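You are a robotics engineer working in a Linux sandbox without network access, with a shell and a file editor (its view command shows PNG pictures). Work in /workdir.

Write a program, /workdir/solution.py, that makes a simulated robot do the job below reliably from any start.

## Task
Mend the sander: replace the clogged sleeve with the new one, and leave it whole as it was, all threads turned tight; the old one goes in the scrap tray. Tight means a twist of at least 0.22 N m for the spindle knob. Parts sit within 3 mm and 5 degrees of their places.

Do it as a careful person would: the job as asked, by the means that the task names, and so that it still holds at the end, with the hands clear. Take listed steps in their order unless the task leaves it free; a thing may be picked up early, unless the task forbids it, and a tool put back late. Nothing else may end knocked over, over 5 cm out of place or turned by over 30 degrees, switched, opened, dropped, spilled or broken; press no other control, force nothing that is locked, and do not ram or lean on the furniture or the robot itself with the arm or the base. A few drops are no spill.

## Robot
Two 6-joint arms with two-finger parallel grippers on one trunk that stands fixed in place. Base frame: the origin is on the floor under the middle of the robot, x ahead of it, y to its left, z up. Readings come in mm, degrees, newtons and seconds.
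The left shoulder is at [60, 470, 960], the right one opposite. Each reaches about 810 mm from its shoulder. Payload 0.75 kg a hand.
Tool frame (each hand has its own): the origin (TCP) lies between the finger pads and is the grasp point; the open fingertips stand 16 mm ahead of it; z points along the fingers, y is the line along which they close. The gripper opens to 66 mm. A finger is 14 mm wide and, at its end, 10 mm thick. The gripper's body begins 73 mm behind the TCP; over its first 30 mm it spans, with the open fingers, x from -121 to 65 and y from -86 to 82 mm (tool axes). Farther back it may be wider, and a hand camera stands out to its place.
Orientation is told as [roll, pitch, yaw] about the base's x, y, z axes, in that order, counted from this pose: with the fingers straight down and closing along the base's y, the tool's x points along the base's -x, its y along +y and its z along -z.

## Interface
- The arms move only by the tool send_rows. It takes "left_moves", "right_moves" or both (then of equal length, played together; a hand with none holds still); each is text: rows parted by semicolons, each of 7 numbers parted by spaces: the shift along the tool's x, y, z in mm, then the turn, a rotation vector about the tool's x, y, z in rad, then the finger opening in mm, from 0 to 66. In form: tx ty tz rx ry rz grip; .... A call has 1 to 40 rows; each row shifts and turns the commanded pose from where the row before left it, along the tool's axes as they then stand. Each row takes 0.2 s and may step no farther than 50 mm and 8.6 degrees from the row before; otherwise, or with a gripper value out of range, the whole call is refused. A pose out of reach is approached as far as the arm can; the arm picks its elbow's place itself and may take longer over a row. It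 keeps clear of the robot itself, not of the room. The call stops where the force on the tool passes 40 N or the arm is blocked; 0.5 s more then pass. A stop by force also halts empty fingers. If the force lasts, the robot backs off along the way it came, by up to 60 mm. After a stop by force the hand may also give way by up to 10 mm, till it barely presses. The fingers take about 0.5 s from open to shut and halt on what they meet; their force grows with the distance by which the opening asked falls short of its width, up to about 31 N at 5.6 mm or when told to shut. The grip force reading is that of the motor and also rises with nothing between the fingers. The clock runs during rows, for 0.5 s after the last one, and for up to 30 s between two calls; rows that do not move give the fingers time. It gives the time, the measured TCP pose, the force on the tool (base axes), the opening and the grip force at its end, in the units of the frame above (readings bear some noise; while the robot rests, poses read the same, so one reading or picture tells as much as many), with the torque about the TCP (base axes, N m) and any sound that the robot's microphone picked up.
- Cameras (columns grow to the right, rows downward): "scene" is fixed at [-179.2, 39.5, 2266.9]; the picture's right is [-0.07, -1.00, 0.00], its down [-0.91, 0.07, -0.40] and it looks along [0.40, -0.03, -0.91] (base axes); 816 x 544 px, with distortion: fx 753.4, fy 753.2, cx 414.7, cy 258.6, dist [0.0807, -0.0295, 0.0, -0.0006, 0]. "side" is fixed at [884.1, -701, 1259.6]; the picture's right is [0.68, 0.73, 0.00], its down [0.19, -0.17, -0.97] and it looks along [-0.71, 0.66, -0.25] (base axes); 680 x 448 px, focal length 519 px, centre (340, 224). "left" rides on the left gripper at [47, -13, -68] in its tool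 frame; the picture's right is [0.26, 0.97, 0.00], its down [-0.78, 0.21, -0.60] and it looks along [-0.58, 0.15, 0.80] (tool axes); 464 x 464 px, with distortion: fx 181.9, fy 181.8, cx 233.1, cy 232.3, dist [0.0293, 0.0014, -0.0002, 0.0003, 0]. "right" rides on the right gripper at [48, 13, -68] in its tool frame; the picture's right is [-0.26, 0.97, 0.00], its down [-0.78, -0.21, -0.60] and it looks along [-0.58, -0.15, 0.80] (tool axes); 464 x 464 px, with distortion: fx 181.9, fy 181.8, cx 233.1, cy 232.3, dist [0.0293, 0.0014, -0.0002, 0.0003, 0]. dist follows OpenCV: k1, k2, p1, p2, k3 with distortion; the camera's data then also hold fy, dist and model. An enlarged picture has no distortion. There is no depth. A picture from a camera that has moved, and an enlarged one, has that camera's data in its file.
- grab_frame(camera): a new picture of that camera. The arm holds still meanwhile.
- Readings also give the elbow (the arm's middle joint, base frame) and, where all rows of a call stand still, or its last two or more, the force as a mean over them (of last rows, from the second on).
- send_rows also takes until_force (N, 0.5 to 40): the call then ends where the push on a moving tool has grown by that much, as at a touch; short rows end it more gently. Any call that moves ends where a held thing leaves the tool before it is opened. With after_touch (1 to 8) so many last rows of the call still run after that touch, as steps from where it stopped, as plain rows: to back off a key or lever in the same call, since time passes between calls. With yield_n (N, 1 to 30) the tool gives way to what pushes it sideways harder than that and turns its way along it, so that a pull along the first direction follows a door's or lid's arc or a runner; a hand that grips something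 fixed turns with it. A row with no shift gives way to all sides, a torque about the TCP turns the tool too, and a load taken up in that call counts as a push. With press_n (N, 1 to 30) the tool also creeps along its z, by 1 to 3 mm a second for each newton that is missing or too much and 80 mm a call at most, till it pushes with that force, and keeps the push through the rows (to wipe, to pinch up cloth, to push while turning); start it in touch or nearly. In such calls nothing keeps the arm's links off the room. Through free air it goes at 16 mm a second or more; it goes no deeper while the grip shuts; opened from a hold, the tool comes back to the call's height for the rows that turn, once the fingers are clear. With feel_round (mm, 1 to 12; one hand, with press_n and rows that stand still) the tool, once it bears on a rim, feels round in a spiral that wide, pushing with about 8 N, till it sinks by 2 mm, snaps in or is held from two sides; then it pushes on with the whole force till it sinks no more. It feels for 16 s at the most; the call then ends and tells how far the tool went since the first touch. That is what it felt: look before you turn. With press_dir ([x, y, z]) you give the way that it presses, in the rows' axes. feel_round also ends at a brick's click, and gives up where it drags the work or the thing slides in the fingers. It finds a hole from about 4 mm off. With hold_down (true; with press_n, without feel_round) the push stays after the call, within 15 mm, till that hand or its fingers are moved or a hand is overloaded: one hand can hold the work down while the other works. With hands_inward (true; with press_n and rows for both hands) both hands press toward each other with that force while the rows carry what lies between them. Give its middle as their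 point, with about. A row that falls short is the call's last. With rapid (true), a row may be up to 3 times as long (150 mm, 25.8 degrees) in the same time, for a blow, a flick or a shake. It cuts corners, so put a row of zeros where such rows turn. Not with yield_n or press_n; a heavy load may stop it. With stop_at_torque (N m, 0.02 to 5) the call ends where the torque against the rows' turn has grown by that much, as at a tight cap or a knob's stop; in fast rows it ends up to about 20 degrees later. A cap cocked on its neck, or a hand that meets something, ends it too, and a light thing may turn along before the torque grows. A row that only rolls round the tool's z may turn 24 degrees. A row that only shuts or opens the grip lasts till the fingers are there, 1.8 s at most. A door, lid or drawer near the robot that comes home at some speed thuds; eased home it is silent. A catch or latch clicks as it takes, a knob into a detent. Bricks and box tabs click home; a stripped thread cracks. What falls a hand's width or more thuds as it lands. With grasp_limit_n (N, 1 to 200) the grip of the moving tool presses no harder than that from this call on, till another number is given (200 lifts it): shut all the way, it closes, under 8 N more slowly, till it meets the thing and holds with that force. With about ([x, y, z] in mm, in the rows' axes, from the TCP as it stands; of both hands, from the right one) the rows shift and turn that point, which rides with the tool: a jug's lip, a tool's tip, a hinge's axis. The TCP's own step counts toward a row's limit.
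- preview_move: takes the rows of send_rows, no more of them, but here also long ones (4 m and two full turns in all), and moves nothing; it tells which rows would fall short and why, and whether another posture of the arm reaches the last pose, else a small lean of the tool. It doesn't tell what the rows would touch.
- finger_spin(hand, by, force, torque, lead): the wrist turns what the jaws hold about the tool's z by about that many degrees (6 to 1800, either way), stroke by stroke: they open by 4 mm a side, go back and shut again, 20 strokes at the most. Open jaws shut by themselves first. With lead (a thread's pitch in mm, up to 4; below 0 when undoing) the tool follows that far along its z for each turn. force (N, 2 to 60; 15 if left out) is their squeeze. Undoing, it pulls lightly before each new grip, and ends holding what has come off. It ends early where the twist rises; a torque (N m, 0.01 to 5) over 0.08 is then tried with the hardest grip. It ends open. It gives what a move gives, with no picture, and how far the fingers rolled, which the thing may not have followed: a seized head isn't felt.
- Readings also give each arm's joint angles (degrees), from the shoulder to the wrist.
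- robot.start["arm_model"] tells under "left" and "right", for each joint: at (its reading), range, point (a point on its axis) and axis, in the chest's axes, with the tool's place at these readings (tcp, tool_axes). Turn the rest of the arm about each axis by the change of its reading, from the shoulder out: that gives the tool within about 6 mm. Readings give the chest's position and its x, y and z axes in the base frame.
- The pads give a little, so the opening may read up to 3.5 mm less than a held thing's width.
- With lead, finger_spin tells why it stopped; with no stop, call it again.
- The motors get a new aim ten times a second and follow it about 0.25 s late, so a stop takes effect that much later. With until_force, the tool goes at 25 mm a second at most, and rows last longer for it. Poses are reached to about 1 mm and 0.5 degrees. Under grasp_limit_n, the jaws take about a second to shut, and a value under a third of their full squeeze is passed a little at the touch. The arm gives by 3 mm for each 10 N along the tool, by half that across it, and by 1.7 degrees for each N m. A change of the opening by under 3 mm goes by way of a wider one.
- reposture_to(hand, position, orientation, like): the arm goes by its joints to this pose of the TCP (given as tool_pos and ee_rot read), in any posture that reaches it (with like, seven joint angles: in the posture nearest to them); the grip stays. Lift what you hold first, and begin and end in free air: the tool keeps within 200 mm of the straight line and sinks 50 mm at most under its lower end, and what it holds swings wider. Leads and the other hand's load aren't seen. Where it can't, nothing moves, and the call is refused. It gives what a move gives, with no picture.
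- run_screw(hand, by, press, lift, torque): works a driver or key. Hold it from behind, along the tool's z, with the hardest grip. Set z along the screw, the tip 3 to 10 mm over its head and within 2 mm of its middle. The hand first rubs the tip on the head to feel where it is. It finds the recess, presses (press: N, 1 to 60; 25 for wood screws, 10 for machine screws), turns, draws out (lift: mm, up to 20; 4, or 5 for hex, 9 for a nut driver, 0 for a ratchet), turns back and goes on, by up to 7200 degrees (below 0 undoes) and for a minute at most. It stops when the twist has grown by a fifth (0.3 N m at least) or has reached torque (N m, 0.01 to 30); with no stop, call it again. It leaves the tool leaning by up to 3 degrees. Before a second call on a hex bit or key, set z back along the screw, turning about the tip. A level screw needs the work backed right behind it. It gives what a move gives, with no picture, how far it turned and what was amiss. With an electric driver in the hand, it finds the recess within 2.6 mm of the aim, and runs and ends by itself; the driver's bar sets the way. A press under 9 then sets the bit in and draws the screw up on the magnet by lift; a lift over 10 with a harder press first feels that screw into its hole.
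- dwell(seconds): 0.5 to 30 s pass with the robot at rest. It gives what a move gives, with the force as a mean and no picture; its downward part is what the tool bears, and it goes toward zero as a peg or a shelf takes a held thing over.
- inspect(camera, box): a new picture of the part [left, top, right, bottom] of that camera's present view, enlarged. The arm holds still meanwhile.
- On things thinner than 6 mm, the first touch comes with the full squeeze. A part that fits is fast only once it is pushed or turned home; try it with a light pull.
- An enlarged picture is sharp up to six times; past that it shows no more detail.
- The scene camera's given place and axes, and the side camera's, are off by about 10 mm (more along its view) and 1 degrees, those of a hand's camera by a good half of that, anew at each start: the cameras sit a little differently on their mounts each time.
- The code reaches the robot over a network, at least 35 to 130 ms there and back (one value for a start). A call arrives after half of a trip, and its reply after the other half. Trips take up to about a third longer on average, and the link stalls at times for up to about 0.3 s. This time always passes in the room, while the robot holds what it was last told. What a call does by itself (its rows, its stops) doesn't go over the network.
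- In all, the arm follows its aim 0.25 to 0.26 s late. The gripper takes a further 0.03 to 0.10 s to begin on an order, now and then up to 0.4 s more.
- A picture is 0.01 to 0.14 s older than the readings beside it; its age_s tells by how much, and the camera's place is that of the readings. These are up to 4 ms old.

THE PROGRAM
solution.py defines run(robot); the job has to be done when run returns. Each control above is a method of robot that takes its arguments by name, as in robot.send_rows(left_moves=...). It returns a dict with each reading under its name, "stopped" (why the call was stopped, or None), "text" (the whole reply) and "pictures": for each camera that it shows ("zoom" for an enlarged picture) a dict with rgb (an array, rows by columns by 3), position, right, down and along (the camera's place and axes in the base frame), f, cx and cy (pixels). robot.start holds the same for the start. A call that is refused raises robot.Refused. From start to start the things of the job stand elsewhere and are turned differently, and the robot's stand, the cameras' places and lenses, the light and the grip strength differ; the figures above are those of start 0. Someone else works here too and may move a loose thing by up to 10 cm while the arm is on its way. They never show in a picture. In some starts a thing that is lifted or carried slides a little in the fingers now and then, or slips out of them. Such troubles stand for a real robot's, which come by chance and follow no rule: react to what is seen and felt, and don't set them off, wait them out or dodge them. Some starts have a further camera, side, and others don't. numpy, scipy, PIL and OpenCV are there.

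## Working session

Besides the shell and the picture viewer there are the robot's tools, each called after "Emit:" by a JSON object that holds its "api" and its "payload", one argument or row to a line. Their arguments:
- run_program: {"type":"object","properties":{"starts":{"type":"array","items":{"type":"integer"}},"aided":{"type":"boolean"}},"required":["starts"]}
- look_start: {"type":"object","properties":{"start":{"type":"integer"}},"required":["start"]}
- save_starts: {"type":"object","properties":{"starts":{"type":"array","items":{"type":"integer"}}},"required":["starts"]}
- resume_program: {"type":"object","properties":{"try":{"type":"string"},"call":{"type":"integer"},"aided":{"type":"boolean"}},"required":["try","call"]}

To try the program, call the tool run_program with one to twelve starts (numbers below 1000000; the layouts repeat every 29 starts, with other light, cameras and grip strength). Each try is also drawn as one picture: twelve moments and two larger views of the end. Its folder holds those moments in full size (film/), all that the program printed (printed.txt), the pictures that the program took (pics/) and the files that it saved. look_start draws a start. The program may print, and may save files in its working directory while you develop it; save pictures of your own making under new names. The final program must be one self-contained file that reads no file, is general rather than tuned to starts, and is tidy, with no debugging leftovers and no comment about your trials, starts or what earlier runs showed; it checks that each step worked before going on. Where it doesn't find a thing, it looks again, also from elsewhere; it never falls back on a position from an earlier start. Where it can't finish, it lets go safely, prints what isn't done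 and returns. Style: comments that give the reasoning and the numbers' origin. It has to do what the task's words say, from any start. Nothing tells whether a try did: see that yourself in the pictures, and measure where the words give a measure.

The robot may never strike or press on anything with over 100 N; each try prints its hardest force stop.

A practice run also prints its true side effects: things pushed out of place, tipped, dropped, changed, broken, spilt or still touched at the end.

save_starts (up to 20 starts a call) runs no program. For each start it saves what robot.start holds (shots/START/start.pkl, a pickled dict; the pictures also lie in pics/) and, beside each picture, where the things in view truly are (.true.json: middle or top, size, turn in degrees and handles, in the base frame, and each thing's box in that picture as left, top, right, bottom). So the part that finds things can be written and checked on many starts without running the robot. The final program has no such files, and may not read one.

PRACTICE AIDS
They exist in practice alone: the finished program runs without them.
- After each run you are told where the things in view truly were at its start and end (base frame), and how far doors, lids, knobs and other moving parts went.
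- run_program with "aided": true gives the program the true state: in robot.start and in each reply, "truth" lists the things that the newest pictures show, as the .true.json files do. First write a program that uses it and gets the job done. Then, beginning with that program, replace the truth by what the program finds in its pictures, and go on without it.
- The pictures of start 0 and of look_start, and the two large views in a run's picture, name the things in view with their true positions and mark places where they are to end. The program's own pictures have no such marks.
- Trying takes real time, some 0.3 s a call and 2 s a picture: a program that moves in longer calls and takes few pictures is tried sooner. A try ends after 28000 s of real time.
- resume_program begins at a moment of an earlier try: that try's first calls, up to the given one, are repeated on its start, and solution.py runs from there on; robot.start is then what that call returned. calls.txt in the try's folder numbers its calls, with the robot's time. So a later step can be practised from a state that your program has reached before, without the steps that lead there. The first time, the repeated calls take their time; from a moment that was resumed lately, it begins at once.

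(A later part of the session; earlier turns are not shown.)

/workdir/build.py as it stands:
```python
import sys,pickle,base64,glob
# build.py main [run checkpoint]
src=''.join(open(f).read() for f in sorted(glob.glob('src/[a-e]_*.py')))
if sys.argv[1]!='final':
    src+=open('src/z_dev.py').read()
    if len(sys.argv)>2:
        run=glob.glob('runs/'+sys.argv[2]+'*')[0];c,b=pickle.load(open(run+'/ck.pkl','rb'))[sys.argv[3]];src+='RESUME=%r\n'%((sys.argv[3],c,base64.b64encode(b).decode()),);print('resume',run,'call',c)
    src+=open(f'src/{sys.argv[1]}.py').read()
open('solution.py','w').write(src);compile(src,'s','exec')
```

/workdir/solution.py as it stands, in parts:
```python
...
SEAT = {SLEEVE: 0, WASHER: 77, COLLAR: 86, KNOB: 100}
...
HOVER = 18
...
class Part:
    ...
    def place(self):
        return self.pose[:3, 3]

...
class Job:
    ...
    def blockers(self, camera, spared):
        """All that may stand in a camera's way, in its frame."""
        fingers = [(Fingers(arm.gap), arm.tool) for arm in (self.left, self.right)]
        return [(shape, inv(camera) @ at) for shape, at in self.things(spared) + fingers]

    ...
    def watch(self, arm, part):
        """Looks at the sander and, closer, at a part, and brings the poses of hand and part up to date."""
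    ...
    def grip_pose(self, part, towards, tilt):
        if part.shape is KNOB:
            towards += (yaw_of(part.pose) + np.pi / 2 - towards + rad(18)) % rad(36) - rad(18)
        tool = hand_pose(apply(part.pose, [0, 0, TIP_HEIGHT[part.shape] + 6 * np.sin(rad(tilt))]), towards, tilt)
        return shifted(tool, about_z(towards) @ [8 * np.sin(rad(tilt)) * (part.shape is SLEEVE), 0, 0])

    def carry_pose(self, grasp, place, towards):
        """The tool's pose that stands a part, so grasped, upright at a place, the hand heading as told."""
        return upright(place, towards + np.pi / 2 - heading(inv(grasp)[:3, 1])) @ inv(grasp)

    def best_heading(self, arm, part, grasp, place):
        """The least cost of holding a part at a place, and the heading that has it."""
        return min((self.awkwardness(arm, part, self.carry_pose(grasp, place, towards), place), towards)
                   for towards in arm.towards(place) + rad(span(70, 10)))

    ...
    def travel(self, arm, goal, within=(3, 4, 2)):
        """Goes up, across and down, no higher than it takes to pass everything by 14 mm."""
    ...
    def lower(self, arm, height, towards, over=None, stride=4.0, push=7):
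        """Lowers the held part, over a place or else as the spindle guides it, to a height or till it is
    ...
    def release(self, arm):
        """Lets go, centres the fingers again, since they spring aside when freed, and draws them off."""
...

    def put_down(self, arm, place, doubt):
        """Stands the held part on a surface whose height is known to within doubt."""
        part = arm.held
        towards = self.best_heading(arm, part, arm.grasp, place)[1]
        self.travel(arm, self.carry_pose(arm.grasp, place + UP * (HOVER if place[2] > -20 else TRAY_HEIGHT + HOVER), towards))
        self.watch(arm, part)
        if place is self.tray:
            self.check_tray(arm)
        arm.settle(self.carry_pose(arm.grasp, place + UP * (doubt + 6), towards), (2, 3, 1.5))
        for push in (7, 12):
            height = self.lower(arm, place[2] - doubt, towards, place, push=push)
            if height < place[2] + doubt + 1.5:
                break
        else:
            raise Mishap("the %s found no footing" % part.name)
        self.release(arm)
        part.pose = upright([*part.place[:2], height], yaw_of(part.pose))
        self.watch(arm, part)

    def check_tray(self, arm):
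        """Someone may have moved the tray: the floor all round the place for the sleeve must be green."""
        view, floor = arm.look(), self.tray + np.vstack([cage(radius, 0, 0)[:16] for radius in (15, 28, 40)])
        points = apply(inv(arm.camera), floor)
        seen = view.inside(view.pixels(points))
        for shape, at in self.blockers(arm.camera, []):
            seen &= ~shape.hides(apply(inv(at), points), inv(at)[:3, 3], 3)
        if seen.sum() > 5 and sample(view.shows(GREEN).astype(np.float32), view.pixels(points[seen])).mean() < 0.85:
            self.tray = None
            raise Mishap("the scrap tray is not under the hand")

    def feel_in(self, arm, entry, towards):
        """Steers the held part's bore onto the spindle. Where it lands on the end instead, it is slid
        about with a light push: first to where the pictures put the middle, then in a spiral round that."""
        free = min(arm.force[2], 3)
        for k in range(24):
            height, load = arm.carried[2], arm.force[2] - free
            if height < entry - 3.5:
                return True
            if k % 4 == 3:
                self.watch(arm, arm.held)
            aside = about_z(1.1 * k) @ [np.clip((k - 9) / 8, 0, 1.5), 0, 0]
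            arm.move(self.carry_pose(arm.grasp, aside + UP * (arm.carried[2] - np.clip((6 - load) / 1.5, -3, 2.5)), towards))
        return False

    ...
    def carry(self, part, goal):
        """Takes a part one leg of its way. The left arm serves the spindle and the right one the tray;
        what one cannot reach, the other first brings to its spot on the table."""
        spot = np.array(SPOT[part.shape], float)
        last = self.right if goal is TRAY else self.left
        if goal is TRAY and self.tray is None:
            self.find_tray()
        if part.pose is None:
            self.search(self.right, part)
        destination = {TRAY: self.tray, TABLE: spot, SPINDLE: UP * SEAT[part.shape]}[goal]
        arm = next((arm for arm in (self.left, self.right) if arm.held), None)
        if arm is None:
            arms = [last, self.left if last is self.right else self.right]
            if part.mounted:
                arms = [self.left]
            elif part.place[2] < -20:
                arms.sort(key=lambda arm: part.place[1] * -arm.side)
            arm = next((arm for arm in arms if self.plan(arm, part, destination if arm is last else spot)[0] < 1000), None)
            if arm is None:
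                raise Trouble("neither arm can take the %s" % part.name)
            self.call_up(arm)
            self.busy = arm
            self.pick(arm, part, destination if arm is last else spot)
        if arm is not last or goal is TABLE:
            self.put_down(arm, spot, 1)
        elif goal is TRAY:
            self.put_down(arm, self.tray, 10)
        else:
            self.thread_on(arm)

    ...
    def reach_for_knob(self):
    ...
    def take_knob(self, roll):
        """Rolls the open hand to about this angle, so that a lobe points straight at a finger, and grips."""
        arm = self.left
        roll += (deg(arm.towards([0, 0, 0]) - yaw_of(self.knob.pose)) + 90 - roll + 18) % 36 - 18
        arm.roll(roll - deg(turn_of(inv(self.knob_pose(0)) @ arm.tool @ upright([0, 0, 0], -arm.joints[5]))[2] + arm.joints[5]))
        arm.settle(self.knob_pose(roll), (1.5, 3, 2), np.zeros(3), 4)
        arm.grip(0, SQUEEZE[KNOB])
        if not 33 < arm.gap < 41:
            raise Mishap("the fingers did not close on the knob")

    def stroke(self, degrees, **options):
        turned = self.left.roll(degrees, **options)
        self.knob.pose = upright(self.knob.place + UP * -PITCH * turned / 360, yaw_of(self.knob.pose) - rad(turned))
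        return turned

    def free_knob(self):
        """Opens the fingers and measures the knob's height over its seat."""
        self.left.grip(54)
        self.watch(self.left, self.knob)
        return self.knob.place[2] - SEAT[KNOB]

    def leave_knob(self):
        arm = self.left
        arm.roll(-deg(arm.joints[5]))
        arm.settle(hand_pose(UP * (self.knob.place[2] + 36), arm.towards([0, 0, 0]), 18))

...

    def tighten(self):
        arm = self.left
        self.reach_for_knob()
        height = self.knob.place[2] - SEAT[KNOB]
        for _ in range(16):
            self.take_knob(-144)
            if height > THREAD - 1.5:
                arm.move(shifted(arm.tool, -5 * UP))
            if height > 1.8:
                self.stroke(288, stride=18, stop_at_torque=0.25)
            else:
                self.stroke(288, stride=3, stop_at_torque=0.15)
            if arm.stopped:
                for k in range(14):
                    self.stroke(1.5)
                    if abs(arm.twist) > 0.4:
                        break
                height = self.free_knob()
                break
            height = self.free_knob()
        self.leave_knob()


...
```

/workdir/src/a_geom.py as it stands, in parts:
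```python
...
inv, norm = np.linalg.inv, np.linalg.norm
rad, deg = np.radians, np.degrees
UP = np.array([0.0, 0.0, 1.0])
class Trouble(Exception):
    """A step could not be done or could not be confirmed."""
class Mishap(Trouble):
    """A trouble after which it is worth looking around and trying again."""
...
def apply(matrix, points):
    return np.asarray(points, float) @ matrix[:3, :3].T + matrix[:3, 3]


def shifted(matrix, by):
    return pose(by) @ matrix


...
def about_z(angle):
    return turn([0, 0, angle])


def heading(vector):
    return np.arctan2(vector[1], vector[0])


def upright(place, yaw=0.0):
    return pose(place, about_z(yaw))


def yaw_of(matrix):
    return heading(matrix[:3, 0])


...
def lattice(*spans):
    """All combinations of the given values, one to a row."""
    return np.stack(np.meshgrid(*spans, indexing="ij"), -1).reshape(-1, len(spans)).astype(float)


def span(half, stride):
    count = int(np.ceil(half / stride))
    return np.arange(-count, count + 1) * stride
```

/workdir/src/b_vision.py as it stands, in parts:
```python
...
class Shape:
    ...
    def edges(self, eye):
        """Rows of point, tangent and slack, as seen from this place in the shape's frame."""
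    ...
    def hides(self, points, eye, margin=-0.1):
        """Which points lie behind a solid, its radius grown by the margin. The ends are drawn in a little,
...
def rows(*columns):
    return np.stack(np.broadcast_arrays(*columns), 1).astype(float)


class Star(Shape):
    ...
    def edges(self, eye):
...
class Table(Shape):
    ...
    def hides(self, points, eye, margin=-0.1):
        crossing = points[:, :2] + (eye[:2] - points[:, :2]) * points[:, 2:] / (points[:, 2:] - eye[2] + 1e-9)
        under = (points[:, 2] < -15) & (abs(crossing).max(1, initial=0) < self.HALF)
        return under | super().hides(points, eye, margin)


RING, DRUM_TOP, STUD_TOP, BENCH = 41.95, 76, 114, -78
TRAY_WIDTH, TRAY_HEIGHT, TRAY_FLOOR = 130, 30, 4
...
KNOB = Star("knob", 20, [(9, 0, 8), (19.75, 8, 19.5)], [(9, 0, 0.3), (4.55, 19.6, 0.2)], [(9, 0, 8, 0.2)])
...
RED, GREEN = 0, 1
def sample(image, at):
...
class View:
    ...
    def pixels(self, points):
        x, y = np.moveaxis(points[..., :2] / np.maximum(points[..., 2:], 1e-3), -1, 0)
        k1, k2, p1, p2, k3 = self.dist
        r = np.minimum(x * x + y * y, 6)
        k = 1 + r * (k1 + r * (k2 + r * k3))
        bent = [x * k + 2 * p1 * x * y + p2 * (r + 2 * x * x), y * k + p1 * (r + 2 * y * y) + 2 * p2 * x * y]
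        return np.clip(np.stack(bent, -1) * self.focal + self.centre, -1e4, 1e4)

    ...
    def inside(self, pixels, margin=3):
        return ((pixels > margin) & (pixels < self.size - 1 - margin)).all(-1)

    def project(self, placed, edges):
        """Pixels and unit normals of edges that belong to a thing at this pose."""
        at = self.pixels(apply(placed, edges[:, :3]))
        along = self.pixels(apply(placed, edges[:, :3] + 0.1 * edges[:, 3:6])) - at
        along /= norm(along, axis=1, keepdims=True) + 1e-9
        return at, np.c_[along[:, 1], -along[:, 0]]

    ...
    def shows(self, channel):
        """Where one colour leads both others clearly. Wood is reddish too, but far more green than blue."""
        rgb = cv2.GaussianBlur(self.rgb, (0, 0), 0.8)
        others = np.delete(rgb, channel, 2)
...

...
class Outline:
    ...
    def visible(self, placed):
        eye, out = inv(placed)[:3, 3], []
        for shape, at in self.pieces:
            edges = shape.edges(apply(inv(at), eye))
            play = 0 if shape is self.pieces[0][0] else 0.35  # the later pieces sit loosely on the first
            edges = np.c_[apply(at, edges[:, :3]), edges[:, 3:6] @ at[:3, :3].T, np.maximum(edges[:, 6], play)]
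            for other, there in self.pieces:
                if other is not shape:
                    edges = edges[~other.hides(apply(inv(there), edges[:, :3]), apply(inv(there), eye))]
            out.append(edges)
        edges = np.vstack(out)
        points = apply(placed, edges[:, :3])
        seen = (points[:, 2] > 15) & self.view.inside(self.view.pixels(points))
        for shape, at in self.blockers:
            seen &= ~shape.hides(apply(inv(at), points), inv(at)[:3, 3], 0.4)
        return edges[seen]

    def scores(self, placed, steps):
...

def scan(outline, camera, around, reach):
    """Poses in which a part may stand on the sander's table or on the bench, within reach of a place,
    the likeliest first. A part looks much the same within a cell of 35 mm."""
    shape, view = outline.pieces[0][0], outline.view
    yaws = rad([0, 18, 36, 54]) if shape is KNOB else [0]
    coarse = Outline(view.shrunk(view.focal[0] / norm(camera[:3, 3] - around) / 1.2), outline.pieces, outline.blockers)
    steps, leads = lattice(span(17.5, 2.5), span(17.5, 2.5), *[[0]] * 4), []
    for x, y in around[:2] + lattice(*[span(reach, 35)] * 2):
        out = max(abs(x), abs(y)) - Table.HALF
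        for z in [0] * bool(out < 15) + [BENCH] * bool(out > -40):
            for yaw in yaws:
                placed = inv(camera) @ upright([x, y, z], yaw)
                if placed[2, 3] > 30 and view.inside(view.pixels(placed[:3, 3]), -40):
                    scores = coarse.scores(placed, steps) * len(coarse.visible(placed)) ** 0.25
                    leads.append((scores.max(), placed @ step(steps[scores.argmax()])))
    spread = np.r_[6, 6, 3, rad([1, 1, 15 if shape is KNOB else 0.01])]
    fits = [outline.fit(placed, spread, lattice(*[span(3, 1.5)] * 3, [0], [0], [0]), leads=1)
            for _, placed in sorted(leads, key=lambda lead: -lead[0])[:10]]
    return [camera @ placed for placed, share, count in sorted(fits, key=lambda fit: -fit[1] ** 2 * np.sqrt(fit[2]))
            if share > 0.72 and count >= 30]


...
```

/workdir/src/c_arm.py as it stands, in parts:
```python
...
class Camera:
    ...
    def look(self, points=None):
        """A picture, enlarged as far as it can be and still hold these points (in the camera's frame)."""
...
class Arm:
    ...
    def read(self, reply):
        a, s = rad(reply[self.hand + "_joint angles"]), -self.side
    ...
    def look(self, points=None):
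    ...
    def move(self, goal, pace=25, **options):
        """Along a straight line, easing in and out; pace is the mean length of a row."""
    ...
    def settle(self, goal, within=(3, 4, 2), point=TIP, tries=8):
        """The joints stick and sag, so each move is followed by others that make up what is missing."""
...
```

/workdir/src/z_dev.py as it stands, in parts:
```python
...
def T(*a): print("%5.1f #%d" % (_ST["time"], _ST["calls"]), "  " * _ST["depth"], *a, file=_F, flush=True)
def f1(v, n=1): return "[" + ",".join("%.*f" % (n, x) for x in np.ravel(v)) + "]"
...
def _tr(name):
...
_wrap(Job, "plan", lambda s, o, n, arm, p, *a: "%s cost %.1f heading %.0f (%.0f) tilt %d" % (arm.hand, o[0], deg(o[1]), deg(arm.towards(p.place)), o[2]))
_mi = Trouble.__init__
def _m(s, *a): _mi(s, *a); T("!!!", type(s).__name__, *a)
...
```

```bash
cd /workdir && grep -i "sound\|crack\|click\|thud" -r runs/021_start0/calls.txt | head -3; cut -c1-175 runs/019_start0/trace.txt | awk '/CHECKPOINT ps/,/CHECKPOINT bw/' | grep -v "sight True" | sed -n 18,100p; ls runs/019_start0/pics | sed -n 1,5p; ls runs/019_start0/pics | grep right | head -30 | tr '\n' ' '
```

```text
236.2 #213    check_grasp True 0.90/156 d[1.3,0.4,2.0][0.2,1.2,-0.0] clogged sleeve [-3.4,2.5,134.9] y0 l0.4 TRUE[-2,2,135] y55 t1
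236.2 #213  PUT_DOWN left
238.4 #214    settle True n=1 [1.0,1.0,0.4] tip[-60.7,-64.1,169.8] gap 53.7/8 F[-2,2,-1] tw-0.02 q[-65,1,75,11,77,-26]
240.9 #216    settle True n=2 [0.9,0.8,0.3] tip[-59.3,-64.9,64.1] gap 53.7/8 F[1,-3,0] tw0.07 q[-65,0,96,12,57,-30]
240.9 #218    check_grasp True 0.88/152 d[0.0,0.0,-0.0][0.0,-0.0,-0.0] clogged sleeve [-60.4,-64.9,16.7] y8 l0.9 TRUE[-60,-65,16] y63 t1
242.5 #219    settle True n=1 [0.2,1.0,0.1] tip[-60.3,-64.8,52.8] gap 53.7/8 F[3,-2,-0] tw-0.01 q[-65,-1,100,14,54,-32]
248.2 #225    lower n=6 -0.9 at[-62.3,-62.0,-0.9] tip[-59.8,-64.0,46.0] gap 53.7/8 F[-0,2,4] tw-0.01 q[-65,-1,101,14,52,-33]
250.1 #226    grip tip[-60.0,-63.1,42.4] gap 65.8/0 F[-1,0,1] tw-0.01 q[-65,-0,101,14,52,-32]
250.1 #226    settle True n=0 [0.8,5.6,0.8] tip[-60.0,-63.1,42.4] gap 65.8/0 F[-1,0,1] tw-0.01 q[-65,-0,101,14,52,-32]
255.4 #231    rise n=5 tip[-59.8,-64.1,98.9] gap 65.8/0 F[0,1,-2] tw0.00 q[-65,-2,92,13,62,-30]
255.4 #233    spot True 0.97/175 d[-1.3,-0.4,0.0][0.3,-0.3,0.0] clogged sleeve [-63.1,-61.4,-0.8] y8 l0.4 TRUE[-62,-61,0] y63 t0
255.4 #233  plan right cost 0.9 heading 76 (76) tilt 26
255.4 #233  REST left
260.1 #234    settle True n=1 [4.2,4.0,1.7] tip[-99.0,312.3,179.1] gap 65.8/0 F[-1,-0,-2] tw0.02 q[-0,-19,90,-0,108,-0]
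260.1 #234    settle True n=0 [4.2,4.0,1.7] tip[-99.0,312.3,179.1] gap 65.8/0 F[-1,-0,-2] tw0.02 q[-0,-19,90,-0,108,-0]
264.4 #235  settle True n=1 [0.7,4.6,1.1] tip[-62.9,-197.4,175.4] gap 65.9/0 F[-1,-5,-3] tw-0.01 q[65,14,54,-1,95,0]
264.4 #235  settle True n=0 [0.7,4.6,1.1] tip[-62.9,-197.4,175.4] gap 65.9/0 F[-1,-5,-3] tw-0.01 q[65,14,54,-1,95,0]
264.4 #236  take_bearings mount[40.3,12.0,-67.0] zero[0.9,-1.5,-0.3,0.1,0.4,-0.6]
264.4 #236  PICK clogged sleeve right
264.4 #236    plan right cost 1.5 heading 76 (76) tilt 32
268.0 #237    settle True n=1 [3.3,0.6,0.6] tip[-59.2,-58.2,99.8] gap 65.9/0 F[-1,-4,-3] tw-0.03 q[68,35,40,-1,75,4]
268.9 #238    settle True n=1 [2.5,0.5,0.5] tip[-62.2,-54.9,100.8] gap 65.9/0 F[2,3,2] tw-0.02 q[69,35,41,-2,74,6]
268.9 #240    spot True 0.99/165 d[-2.0,-0.0,-1.4][-0.5,-1.2,-0.0] clogged sleeve [-62.6,-62.0,-2.2] y8 l1.3 TRUE[-62,-61,0] y63 t0
268.9 #240    plan right cost 1.8 heading 78 (78) tilt 32
271.6 #242    settle True n=2 [1.0,5.3,1.1] tip[-63.2,-59.2,83.7] gap 65.9/0 F[1,1,-2] tw-0.04 q[67,34,42,1,75,0]
271.6 #242    settle True n=0 [1.0,2.7,1.1] tip[-63.2,-59.2,83.7] gap 65.9/0 F[1,1,-2] tw-0.04 q[67,34,42,1,75,0]
271.6 #244    spot True 1.00/180 d[-0.2,1.3,0.3][-0.7,-1.0,0.0] clogged sleeve [-62.8,-60.8,-1.9] y8 l1.2 TRUE[-62,-61,0] y63 t0
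277.2 #250    settle True n=6 [0.5,1.1,0.3] tip[-62.5,-56.9,50.4] gap 65.9/0 F[-2,-5,-1] tw0.03 q[67,31,55,2,64,-1]
280.7 #254    settle True n=4 [0.3,1.4,0.4] tip[-62.7,-57.6,43.9] gap 65.9/0 F[-1,-3,-2] tw-0.01 q[67,31,56,2,63,-1]
282.3 #255    grip tip[-63.8,-55.0,44.7] gap 54.1/8 F[1,3,2] tw0.01 q[67,31,56,2,62,-1]
284.5 #257    rise n=2 tip[-64.4,-56.5,66.0] gap 53.8/8 F[-1,-4,-2] tw-0.02 q[67,31,52,2,66,-0]
284.5 #259    check_grasp True 0.87/150 d[2.5,1.1,0.9][0.2,0.0,-0.0] clogged sleeve [-63.5,-59.5,19.8] y8 l0.5 TRUE[-63,-61,21] y63 t0
284.5 #259  PUT_DOWN right
288.7 #260    settle True n=1 [5.3,2.2,0.4] tip[145.7,-359.1,45.9] gap 53.8/8 F[3,2,1] tw-0.01 q[30,-3,106,3,47,-1]
289.8 #261    settle True n=1 [1.2,2.4,0.6] tip[141.3,-362.4,22.1] gap 53.8/8 F[2,1,0] tw0.00 q[30,-3,110,3,42,-1]
289.8 #262    check_grasp True 0.90/155 d[-0.1,0.0,0.0][0.0,0.0,-0.0] clogged sleeve [138.7,-364.8,-23.6] y43 l0.5 TRUE[122,-375,-25] y25 t1
293.9 #266    settle True n=3 [1.1,0.4,0.5] tip[140.0,-360.8,-11.9] gap 53.8/8 F[-1,-2,-1] tw-0.00 q[31,-1,114,3,37,-1]
303.8 #275    lower n=9 -75.1 at[137.2,-365.1,-76.8] tip[140.1,-362.0,-31.2] gap 54.0/8 F[2,-0,3] tw-0.10 q[30,0,117,4,34,-3]
305.7 #276    grip tip[138.2,-363.4,-31.4] gap 65.7/0 F[-2,-1,-1] tw-0.00 q[30,0,116,4,35,-2]
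305.7 #276    settle True n=0 [2.3,2.2,1.0] tip[138.2,-363.4,-31.4] gap 65.7/0 F[-2,-1,-1] tw-0.00 q[30,0,116,4,35,-2]
310.3 #280    rise n=4 tip[140.1,-360.6,21.3] gap 65.7/0 F[-0,1,-2] tw0.01 q[30,-2,110,4,44,-3]
310.3 #281    spot True 0.97/167 d[-2.6,-0.5,1.4][-0.8,-0.3,0.0] clogged sleeve [136.6,-367.8,-73.7] y44 l0.9 TRUE[120,-377,-74] y25 t0
310.3 #281  CHECKPOINT bs zero [0.0,0.4,-0.6,-0.9,3.4,2.5] [-0.0,1.0,-4.7,-0.5,1.8,-1.8]
310.3 #281  plan right cost 3.5 heading 54 (54) tilt 38
310.3 #281  REST left
310.3 #281  PICK new sleeve right
310.3 #281    plan right cost 3.5 heading 54 (54) tilt 38
315.1 #284    settle True n=3 [1.6,1.0,0.4] tip[176.3,-134.0,19.8] gap 65.7/0 F[0,-0,2] tw0.01 q[44,32,62,2,49,-0]
315.1 #284    settle True n=0 [1.6,1.0,0.4] tip[176.3,-134.0,19.8] gap 65.7/0 F[0,-0,2] tw0.01 q[44,32,62,2,49,-0]
315.1 #285    spot True 0.99/173 d[11.7,2.1,4.8][-0.7,-0.5,0.0] new sleeve [180.1,-128.8,-78.0] y71 l0.8 TRUE[174,-138,-78] y65 t0
315.1 #285    plan right cost 5.8 heading 54 (54) tilt 44
318.9 #288    settle True n=3 [0.8,3.5,0.6] tip[182.6,-125.1,10.6] gap 65.7/0 F[1,0,-2] tw-0.03 q[44,32,68,3,39,-1]
320.5 #290    settle True n=2 [0.4,0.8,0.3] tip[182.5,-124.7,7.0] gap 65.7/0 F[4,5,-0] tw0.02 q[44,31,69,2,37,-0]
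320.5 #291    spot True 0.99/160 d[0.8,2.2,-0.2][-0.4,-0.4,0.0] new sleeve [179.6,-126.8,-78.3] y71 l0.5 TRUE[174,-138,-78] y65 t0
325.1 #295    settle True n=4 [0.6,0.4,0.5] tip[182.2,-123.0,-26.5] gap 65.7/0 F[-3,-4,-0] tw0.01 q[44,33,72,2,33,-0]
325.1 #295    settle True n=0 [0.6,3.6,0.5] tip[182.2,-123.0,-26.5] gap 65.7/0 F[-3,-4,-0] tw0.01 q[44,33,72,2,33,-0]
327.0 #296    grip tip[183.2,-123.2,-26.9] gap 53.5/8 F[-2,-2,0] tw0.02 q[44,33,72,2,33,-1]
331.3 #300    rise n=4 tip[184.8,-124.2,-6.6] gap 53.5/9 F[1,3,-2] tw0.03 q[44,32,69,2,36,0]
331.3 #301    check_grasp True 0.86/151 d[2.1,-1.6,-1.1][0.1,0.2,-0.0] new sleeve [183.6,-127.2,-59.0] y71 l0.4 TRUE[178,-140,-58] y64 t0
331.3 #301  PUT_DOWN right
332.9 #302    settle True n=1 [1.6,1.1,0.4] tip[185.5,-122.7,66.5] gap 53.5/9 F[-1,-1,-1] tw0.02 q[44,32,56,2,50,0]
335.8 #303    settle True n=1 [2.9,3.0,0.3] tip[-64.0,-62.3,73.5] gap 53.5/9 F[-1,1,-1] tw0.01 q[67,20,74,2,44,-0]
335.8 #303    settle True n=0 [2.9,3.0,0.3] tip[-64.0,-62.3,73.5] gap 53.5/9 F[-1,1,-1] tw0.01 q[67,20,74,2,44,-0]
335.8 #305    check_grasp True 0.89/157 d[0.0,-0.0,-0.0][0.0,0.2,-0.0] new sleeve [-63.6,-69.6,20.1] y23 l0.3 TRUE[-64,-71,21] y16 t0
338.8 #307    settle True n=2 [0.9,0.9,0.2] tip[-63.4,-59.1,60.3] gap 53.5/9 F[-0,-2,-0] tw0.03 q[67,22,74,2,42,1]
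341.6 #310    lower n=3 -1.1 at[-61.9,-63.1,-1.1] tip[-61.4,-59.5,51.4] gap 53.5/8 F[-0,-0,2] tw-0.03 q[67,22,75,2,41,0]
342.6 #311    grip tip[-61.2,-59.2,49.3] gap 65.8/0 F[0,2,2] tw0.04 q[67,22,75,2,40,-0]
342.6 #311    settle True n=0 [0.3,4.1,0.2] tip[-61.2,-59.2,49.3] gap 65.8/0 F[0,2,2] tw0.04 q[67,22,75,2,40,-0]
347.1 #315    rise n=4 tip[-62.6,-58.7,102.6] gap 65.8/0 F[-1,-3,-2] tw0.02 q[67,22,65,2,51,0]
347.1 #317    spot True 1.00/151 d[-2.3,1.1,-1.4][-0.5,-1.0,-0.0] new sleeve [-62.5,-63.9,-2.5] y22 l1.1 TRUE[-63,-64,0] y15 t0
347.1 #317  plan left cost 1.3 heading -33 (-53) tilt 26
347.1 #317  REST right
353.1 #318    settle True n=1 [5.6,2.6,2.3] tip[31.1,-615.2,172.1] gap 65.8/0 F[-1,0,-3] tw-0.01 q[0,-20,92,1,108,-0]
353.1 #318    settle True n=0 [5.6,2.6,2.3] tip[31.1,-615.2,172.1] gap 65.8/0 F[-1,0,-3] tw-0.01 q[0,-20,92,1,108,-0]
353.1 #318  PICK new sleeve left
353.1 #318    plan left cost 1.3 heading -33 (-53) tilt 26
358.2 #320    settle True n=2 [1.3,0.4,0.5] tip[-59.2,-67.5,97.7] gap 65.8/0 F[-1,3,-1] tw-0.01 q[-65,0,90,12,64,-29]
358.2 #320    settle True n=0 [1.3,0.4,0.5] tip[-59.2,-67.5,97.7] gap 65.8/0 F[-1,3,-1] tw-0.01 q[-65,0,90,12,64,-29]
358.2 #322    spot True 0.98/176 d[-0.7,-1.4,0.2][0.7,-0.6,0.0] new sleeve [-62.7,-64.3,-2.3] y22 l0.9 TRUE[-63,-64,0] y15 t0
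358.2 #322    plan left cost 1.2 heading -43 (-53) tilt 20
360.2 #323    settle True n=1 [2.3,0.5,0.7] tip[-59.9,-68.2,87.2] gap 65.8/0 F[-3,2,-0] tw0.00 q[-62,3,87,5,68,-15]
361.8 #324    settle True n=1 [1.3,2.3,0.1] tip[-61.2,-67.8,82.0] gap 65.8/0 F[0,-1,1] tw-0.02 q[-62,3,88,4,67,-15]
361.8 #326    spot True 0.99/177 d[-0.6,-1.3,1.4][0.4,-0.3,0.0] new sleeve [-63.3,-64.8,-0.9] y22 l0.5 TRUE[-63,-64,0] y15 t0
000_left.json
000_left.png
000_right.json
000_right.png
000_scene.json
000_right.json 000_right.png 267_right.json 267_right.png 272_right.json 272_right.png 276_right.json 276_right.png 292_right.json 292_right.png 296_right.json 296_right.png 341_right.json 341_right.png 353_right.json 353_right.png 
```

```bash
cd /workdir && ls runs/019_start0/pics | grep png | awk -F_ '$1>=285 && $1<=325' | tr '\n' ' '; python - <<'E'
import cv2,numpy as np,glob
fs=[f for f in sorted(glob.glob('runs/019_start0/pics/*.png')) if 292<=int(f.split('/')[-1][:3])<=322]
ims=[cv2.resize(cv2.imread(f),(464,464)) for f in fs[:6]]
while len(ims)<6: ims.append(ims[0]*0)
cv2.imwrite('v/a.png',np.vstack([np.hstack(ims[:3]),np.hstack(ims[3:6])]));print(fs)
E
```

```text
291_zoom.png 292_right.png 295_zoom.png 296_right.png 315_zoom.png 320_zoom.png ['runs/019_start0/pics/292_right.png', 'runs/019_start0/pics/295_zoom.png', 'runs/019_start0/pics/296_right.png', 'runs/019_start0/pics/315_zoom.png', 'runs/019_start0/pics/320_zoom.png']
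```

View /workdir/v/a.png

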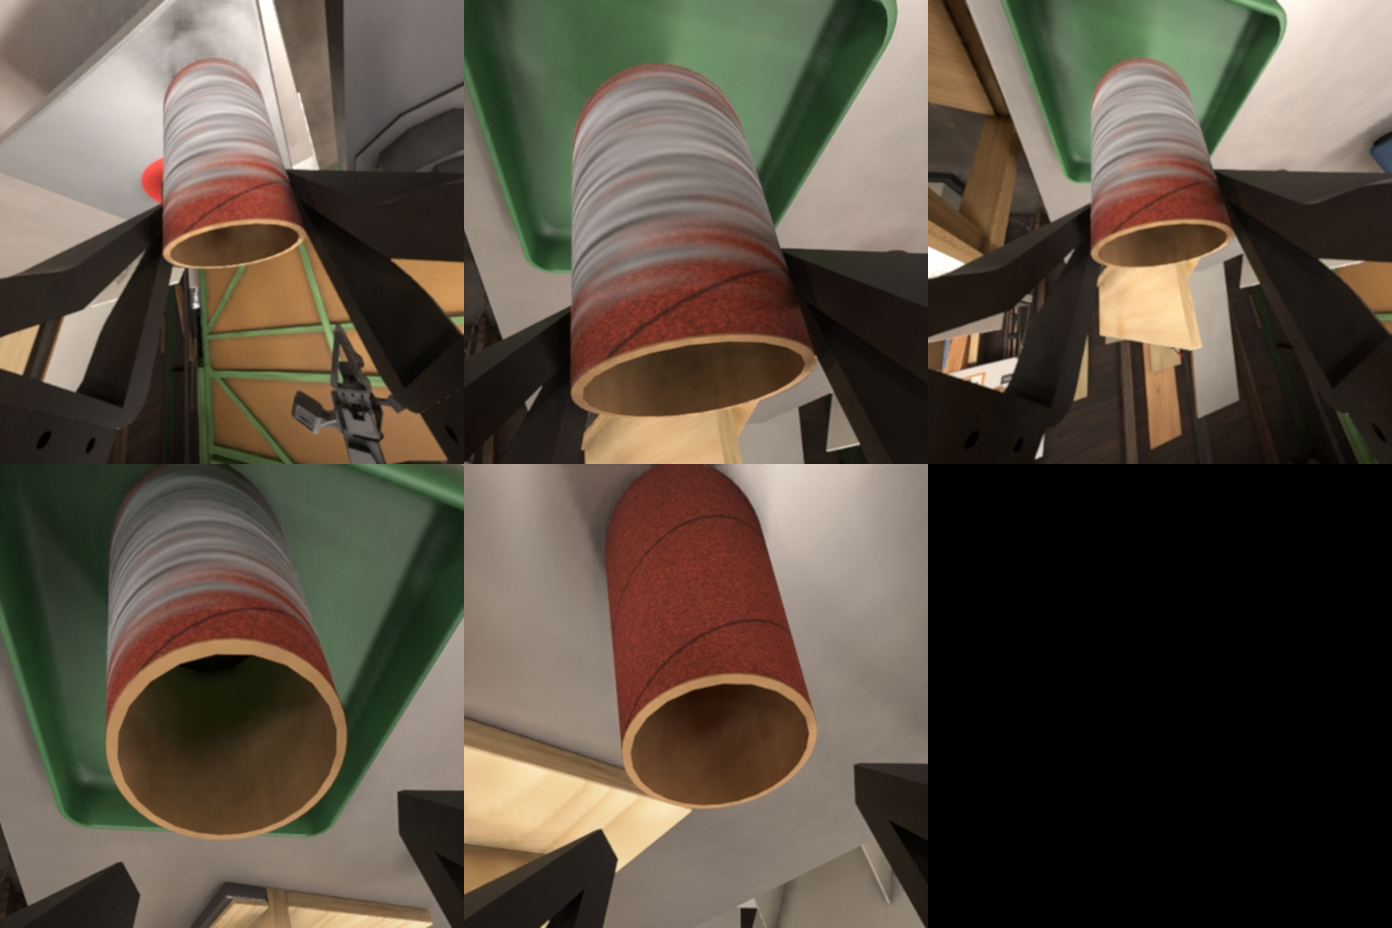

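```bash
cd /workdir && python - <<'E'
import re
s=open('src/b_vision.py').read()
s=s.replace('''def scan(outline, camera, around, reach):''','''def fit_tray(view, camera, blockers, around):
    """The middle of the tray's floor as a hand above it sees it, or None. Mapped onto the plane of its rim,
    the tray is a green square, which need not be in view as a whole."""
    offsets, reach = span(200, 4), span(96, 4)
    places = around[:2] + lattice(offsets, offsets)
    points = apply(inv(camera), rows(*places.T, BENCH + TRAY_HEIGHT))
    seen = view.sees(points, blockers, 3)
    green = seen * sample(view.shows(GREEN).astype(np.float32), view.pixels(points))
    fits = []
    for yaw in rad(np.arange(0, 90, 3)):
        square = abs(lattice(reach, reach) @ about_z(yaw)[:2, :2]).max(1) < TRAY_WIDTH / 2
        met, missed = [cv2.filter2D(cells.reshape(len(offsets), -1), -1, square.reshape(len(reach), -1) / square.sum(),
                                    borderType=cv2.BORDER_CONSTANT).ravel() for cells in (green, seen - green)]
        merit = met - missed - norm(places - around[:2], axis=1) / 5000
        fits.append((merit.max(), met[merit.argmax()], missed[merit.argmax()], *places[merit.argmax()]))
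    _, met, missed, x, y = max(fits)
    return np.r_[x, y, BENCH + TRAY_FLOOR] if met > 0.2 and missed < 0.25 * met else None


def scan(outline, camera, around, reach):''')
s=s.replace('''    def project(self, placed, edges):''','''    def sees(self, points, blockers, margin):
        """Which points are in the picture and not behind one of these (shape, pose in the camera's frame)."""
        seen = (points[:, 2] > 15) & self.inside(self.pixels(points))
        for shape, at in blockers:
            seen &= ~shape.hides(apply(inv(at), points), inv(at)[:3, 3], margin)
        return seen

    def project(self, placed, edges):''')
s=s.replace('''        points = apply(placed, edges[:, :3])
        seen = (points[:, 2] > 15) & self.view.inside(self.view.pixels(points))
        for shape, at in self.blockers:
            seen &= ~shape.hides(apply(inv(at), points), inv(at)[:3, 3], 0.4)
        return edges[seen]
''','''        return edges[self.view.sees(apply(placed, edges[:, :3]), self.blockers, 0.4)]
''')
open('src/b_vision.py','w').write(s)

s=open('src/d_job.py').read()
a=s.index('    def put_down(');b=s.index('    def feel_in(')
s=s[:a]+'''    def put_down(self, arm, place, doubt):
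        """Stands the held part on a surface whose height is known to within doubt."""
        part = arm.held
        towards = self.hover(arm, place, doubt + HOVER)
        arm.settle(self.carry_pose(arm.grasp, place + UP * (doubt + 6), towards), (2, 3, 1.5))
        for push in (7, 12):
            height = self.lower(arm, place[2] - doubt, towards, place, push=push)
            if height < place[2] + doubt + 1.5:
                break
        else:
            raise Mishap("the %s found no footing" % part.name)
        self.release(arm)
        part.pose = upright([*part.place[:2], height], yaw_of(part.pose))
        self.watch(arm, part)

    def hover(self, arm, place, height):
        """Brings the held part over a place and checks the grasp. Gives the hand's heading."""
        towards = self.best_heading(arm, arm.held, arm.grasp, place)[1]
        self.travel(arm, self.carry_pose(arm.grasp, place + UP * height, towards))
        self.watch(arm, arm.held)
        return towards

    def scrap(self, arm):
        """Far from the sander the arm may be centimetres off, and someone may have moved the tray,
        so the hand's own camera has the last word on where its middle is."""
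        for _ in range(4):
            self.hover(arm, self.tray, TRAY_HEIGHT + 30)
            self.tray = fit_tray(arm.look(), arm.camera, self.blockers(arm.camera, []), self.tray)
            if self.tray is None:
                break
            if norm((self.tray - arm.carried)[:2]) < 15:
                return self.put_down(arm, self.tray, 16)
        raise Mishap("the scrap tray is not under the hand")

'''+s[b:]
s=s.replace("            self.put_down(arm, self.tray, 10)","            self.scrap(arm)")
s=s.replace("towards += (yaw_of(part.pose) + np.pi / 2 - towards + rad(18)) % rad(36) - rad(18)","towards += (yaw_of(part.pose) - towards + rad(18)) % rad(36) - rad(18)")
s=s.replace('''so that a lobe points straight at a finger, and grips."""''','''so that the fingers meet the star's least width, and grips."""''')
s=s.replace("yaw_of(self.knob.pose)) + 90 - roll + 18) % 36 - 18","yaw_of(self.knob.pose)) - roll + 18) % 36 - 18")
a=s.index('    def tighten(')
s=s[:a]+'''    def wrench(self, drag):
        """Turns the seated knob on in small steps. Gives the twist reached, less the wrist's own drag."""
        arm = self.left
        for _ in range(30):
            self.stroke(2)
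            if -arm.twist - drag > TWIST or arm.joints[5] > rad(168):
                break
        return -arm.twist - drag

    def tighten(self):
        arm = self.left
        self.reach_for_knob()
        height, drags, twist = self.knob.place[2] - SEAT[KNOB], [0.05], 0
        for _ in range(16):
            self.take_knob(-144)
            if height > THREAD - 1.5:
                arm.move(shifted(arm.tool, -5 * UP))
            self.stroke(280, stride=18 if height > 1.8 else 6, stop_at_torque=0.25 if height > 1.8 else 0.15)
            if arm.stopped:
                twist = self.wrench(np.median(drags))
            else:
                drags.append(-arm.twist)
            height = self.free_knob()
            if twist > TWIST:
                break
        self.leave_knob()
        print("twist %.2f height %.1f" % (twist, height))


PITCH, THREAD, TWIST = 1.25, 7.4, 0.42
'''
open('src/d_job.py','w').write(s)
s=open('src/z_dev.py').read()
s=s.replace('_mi = Trouble.__init__','''_ft = fit_tray
def fit_tray(v, c, b, a):
    o = _ft(v, c, b, a); T("fit_tray", f1(a), None if o is None else f1(o), _tr("scrap tray")); return o
_mi = Trouble.__init__''')
open('src/z_dev.py','w').write(s)
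E
python build.py m1
```

```text
(no output)
```

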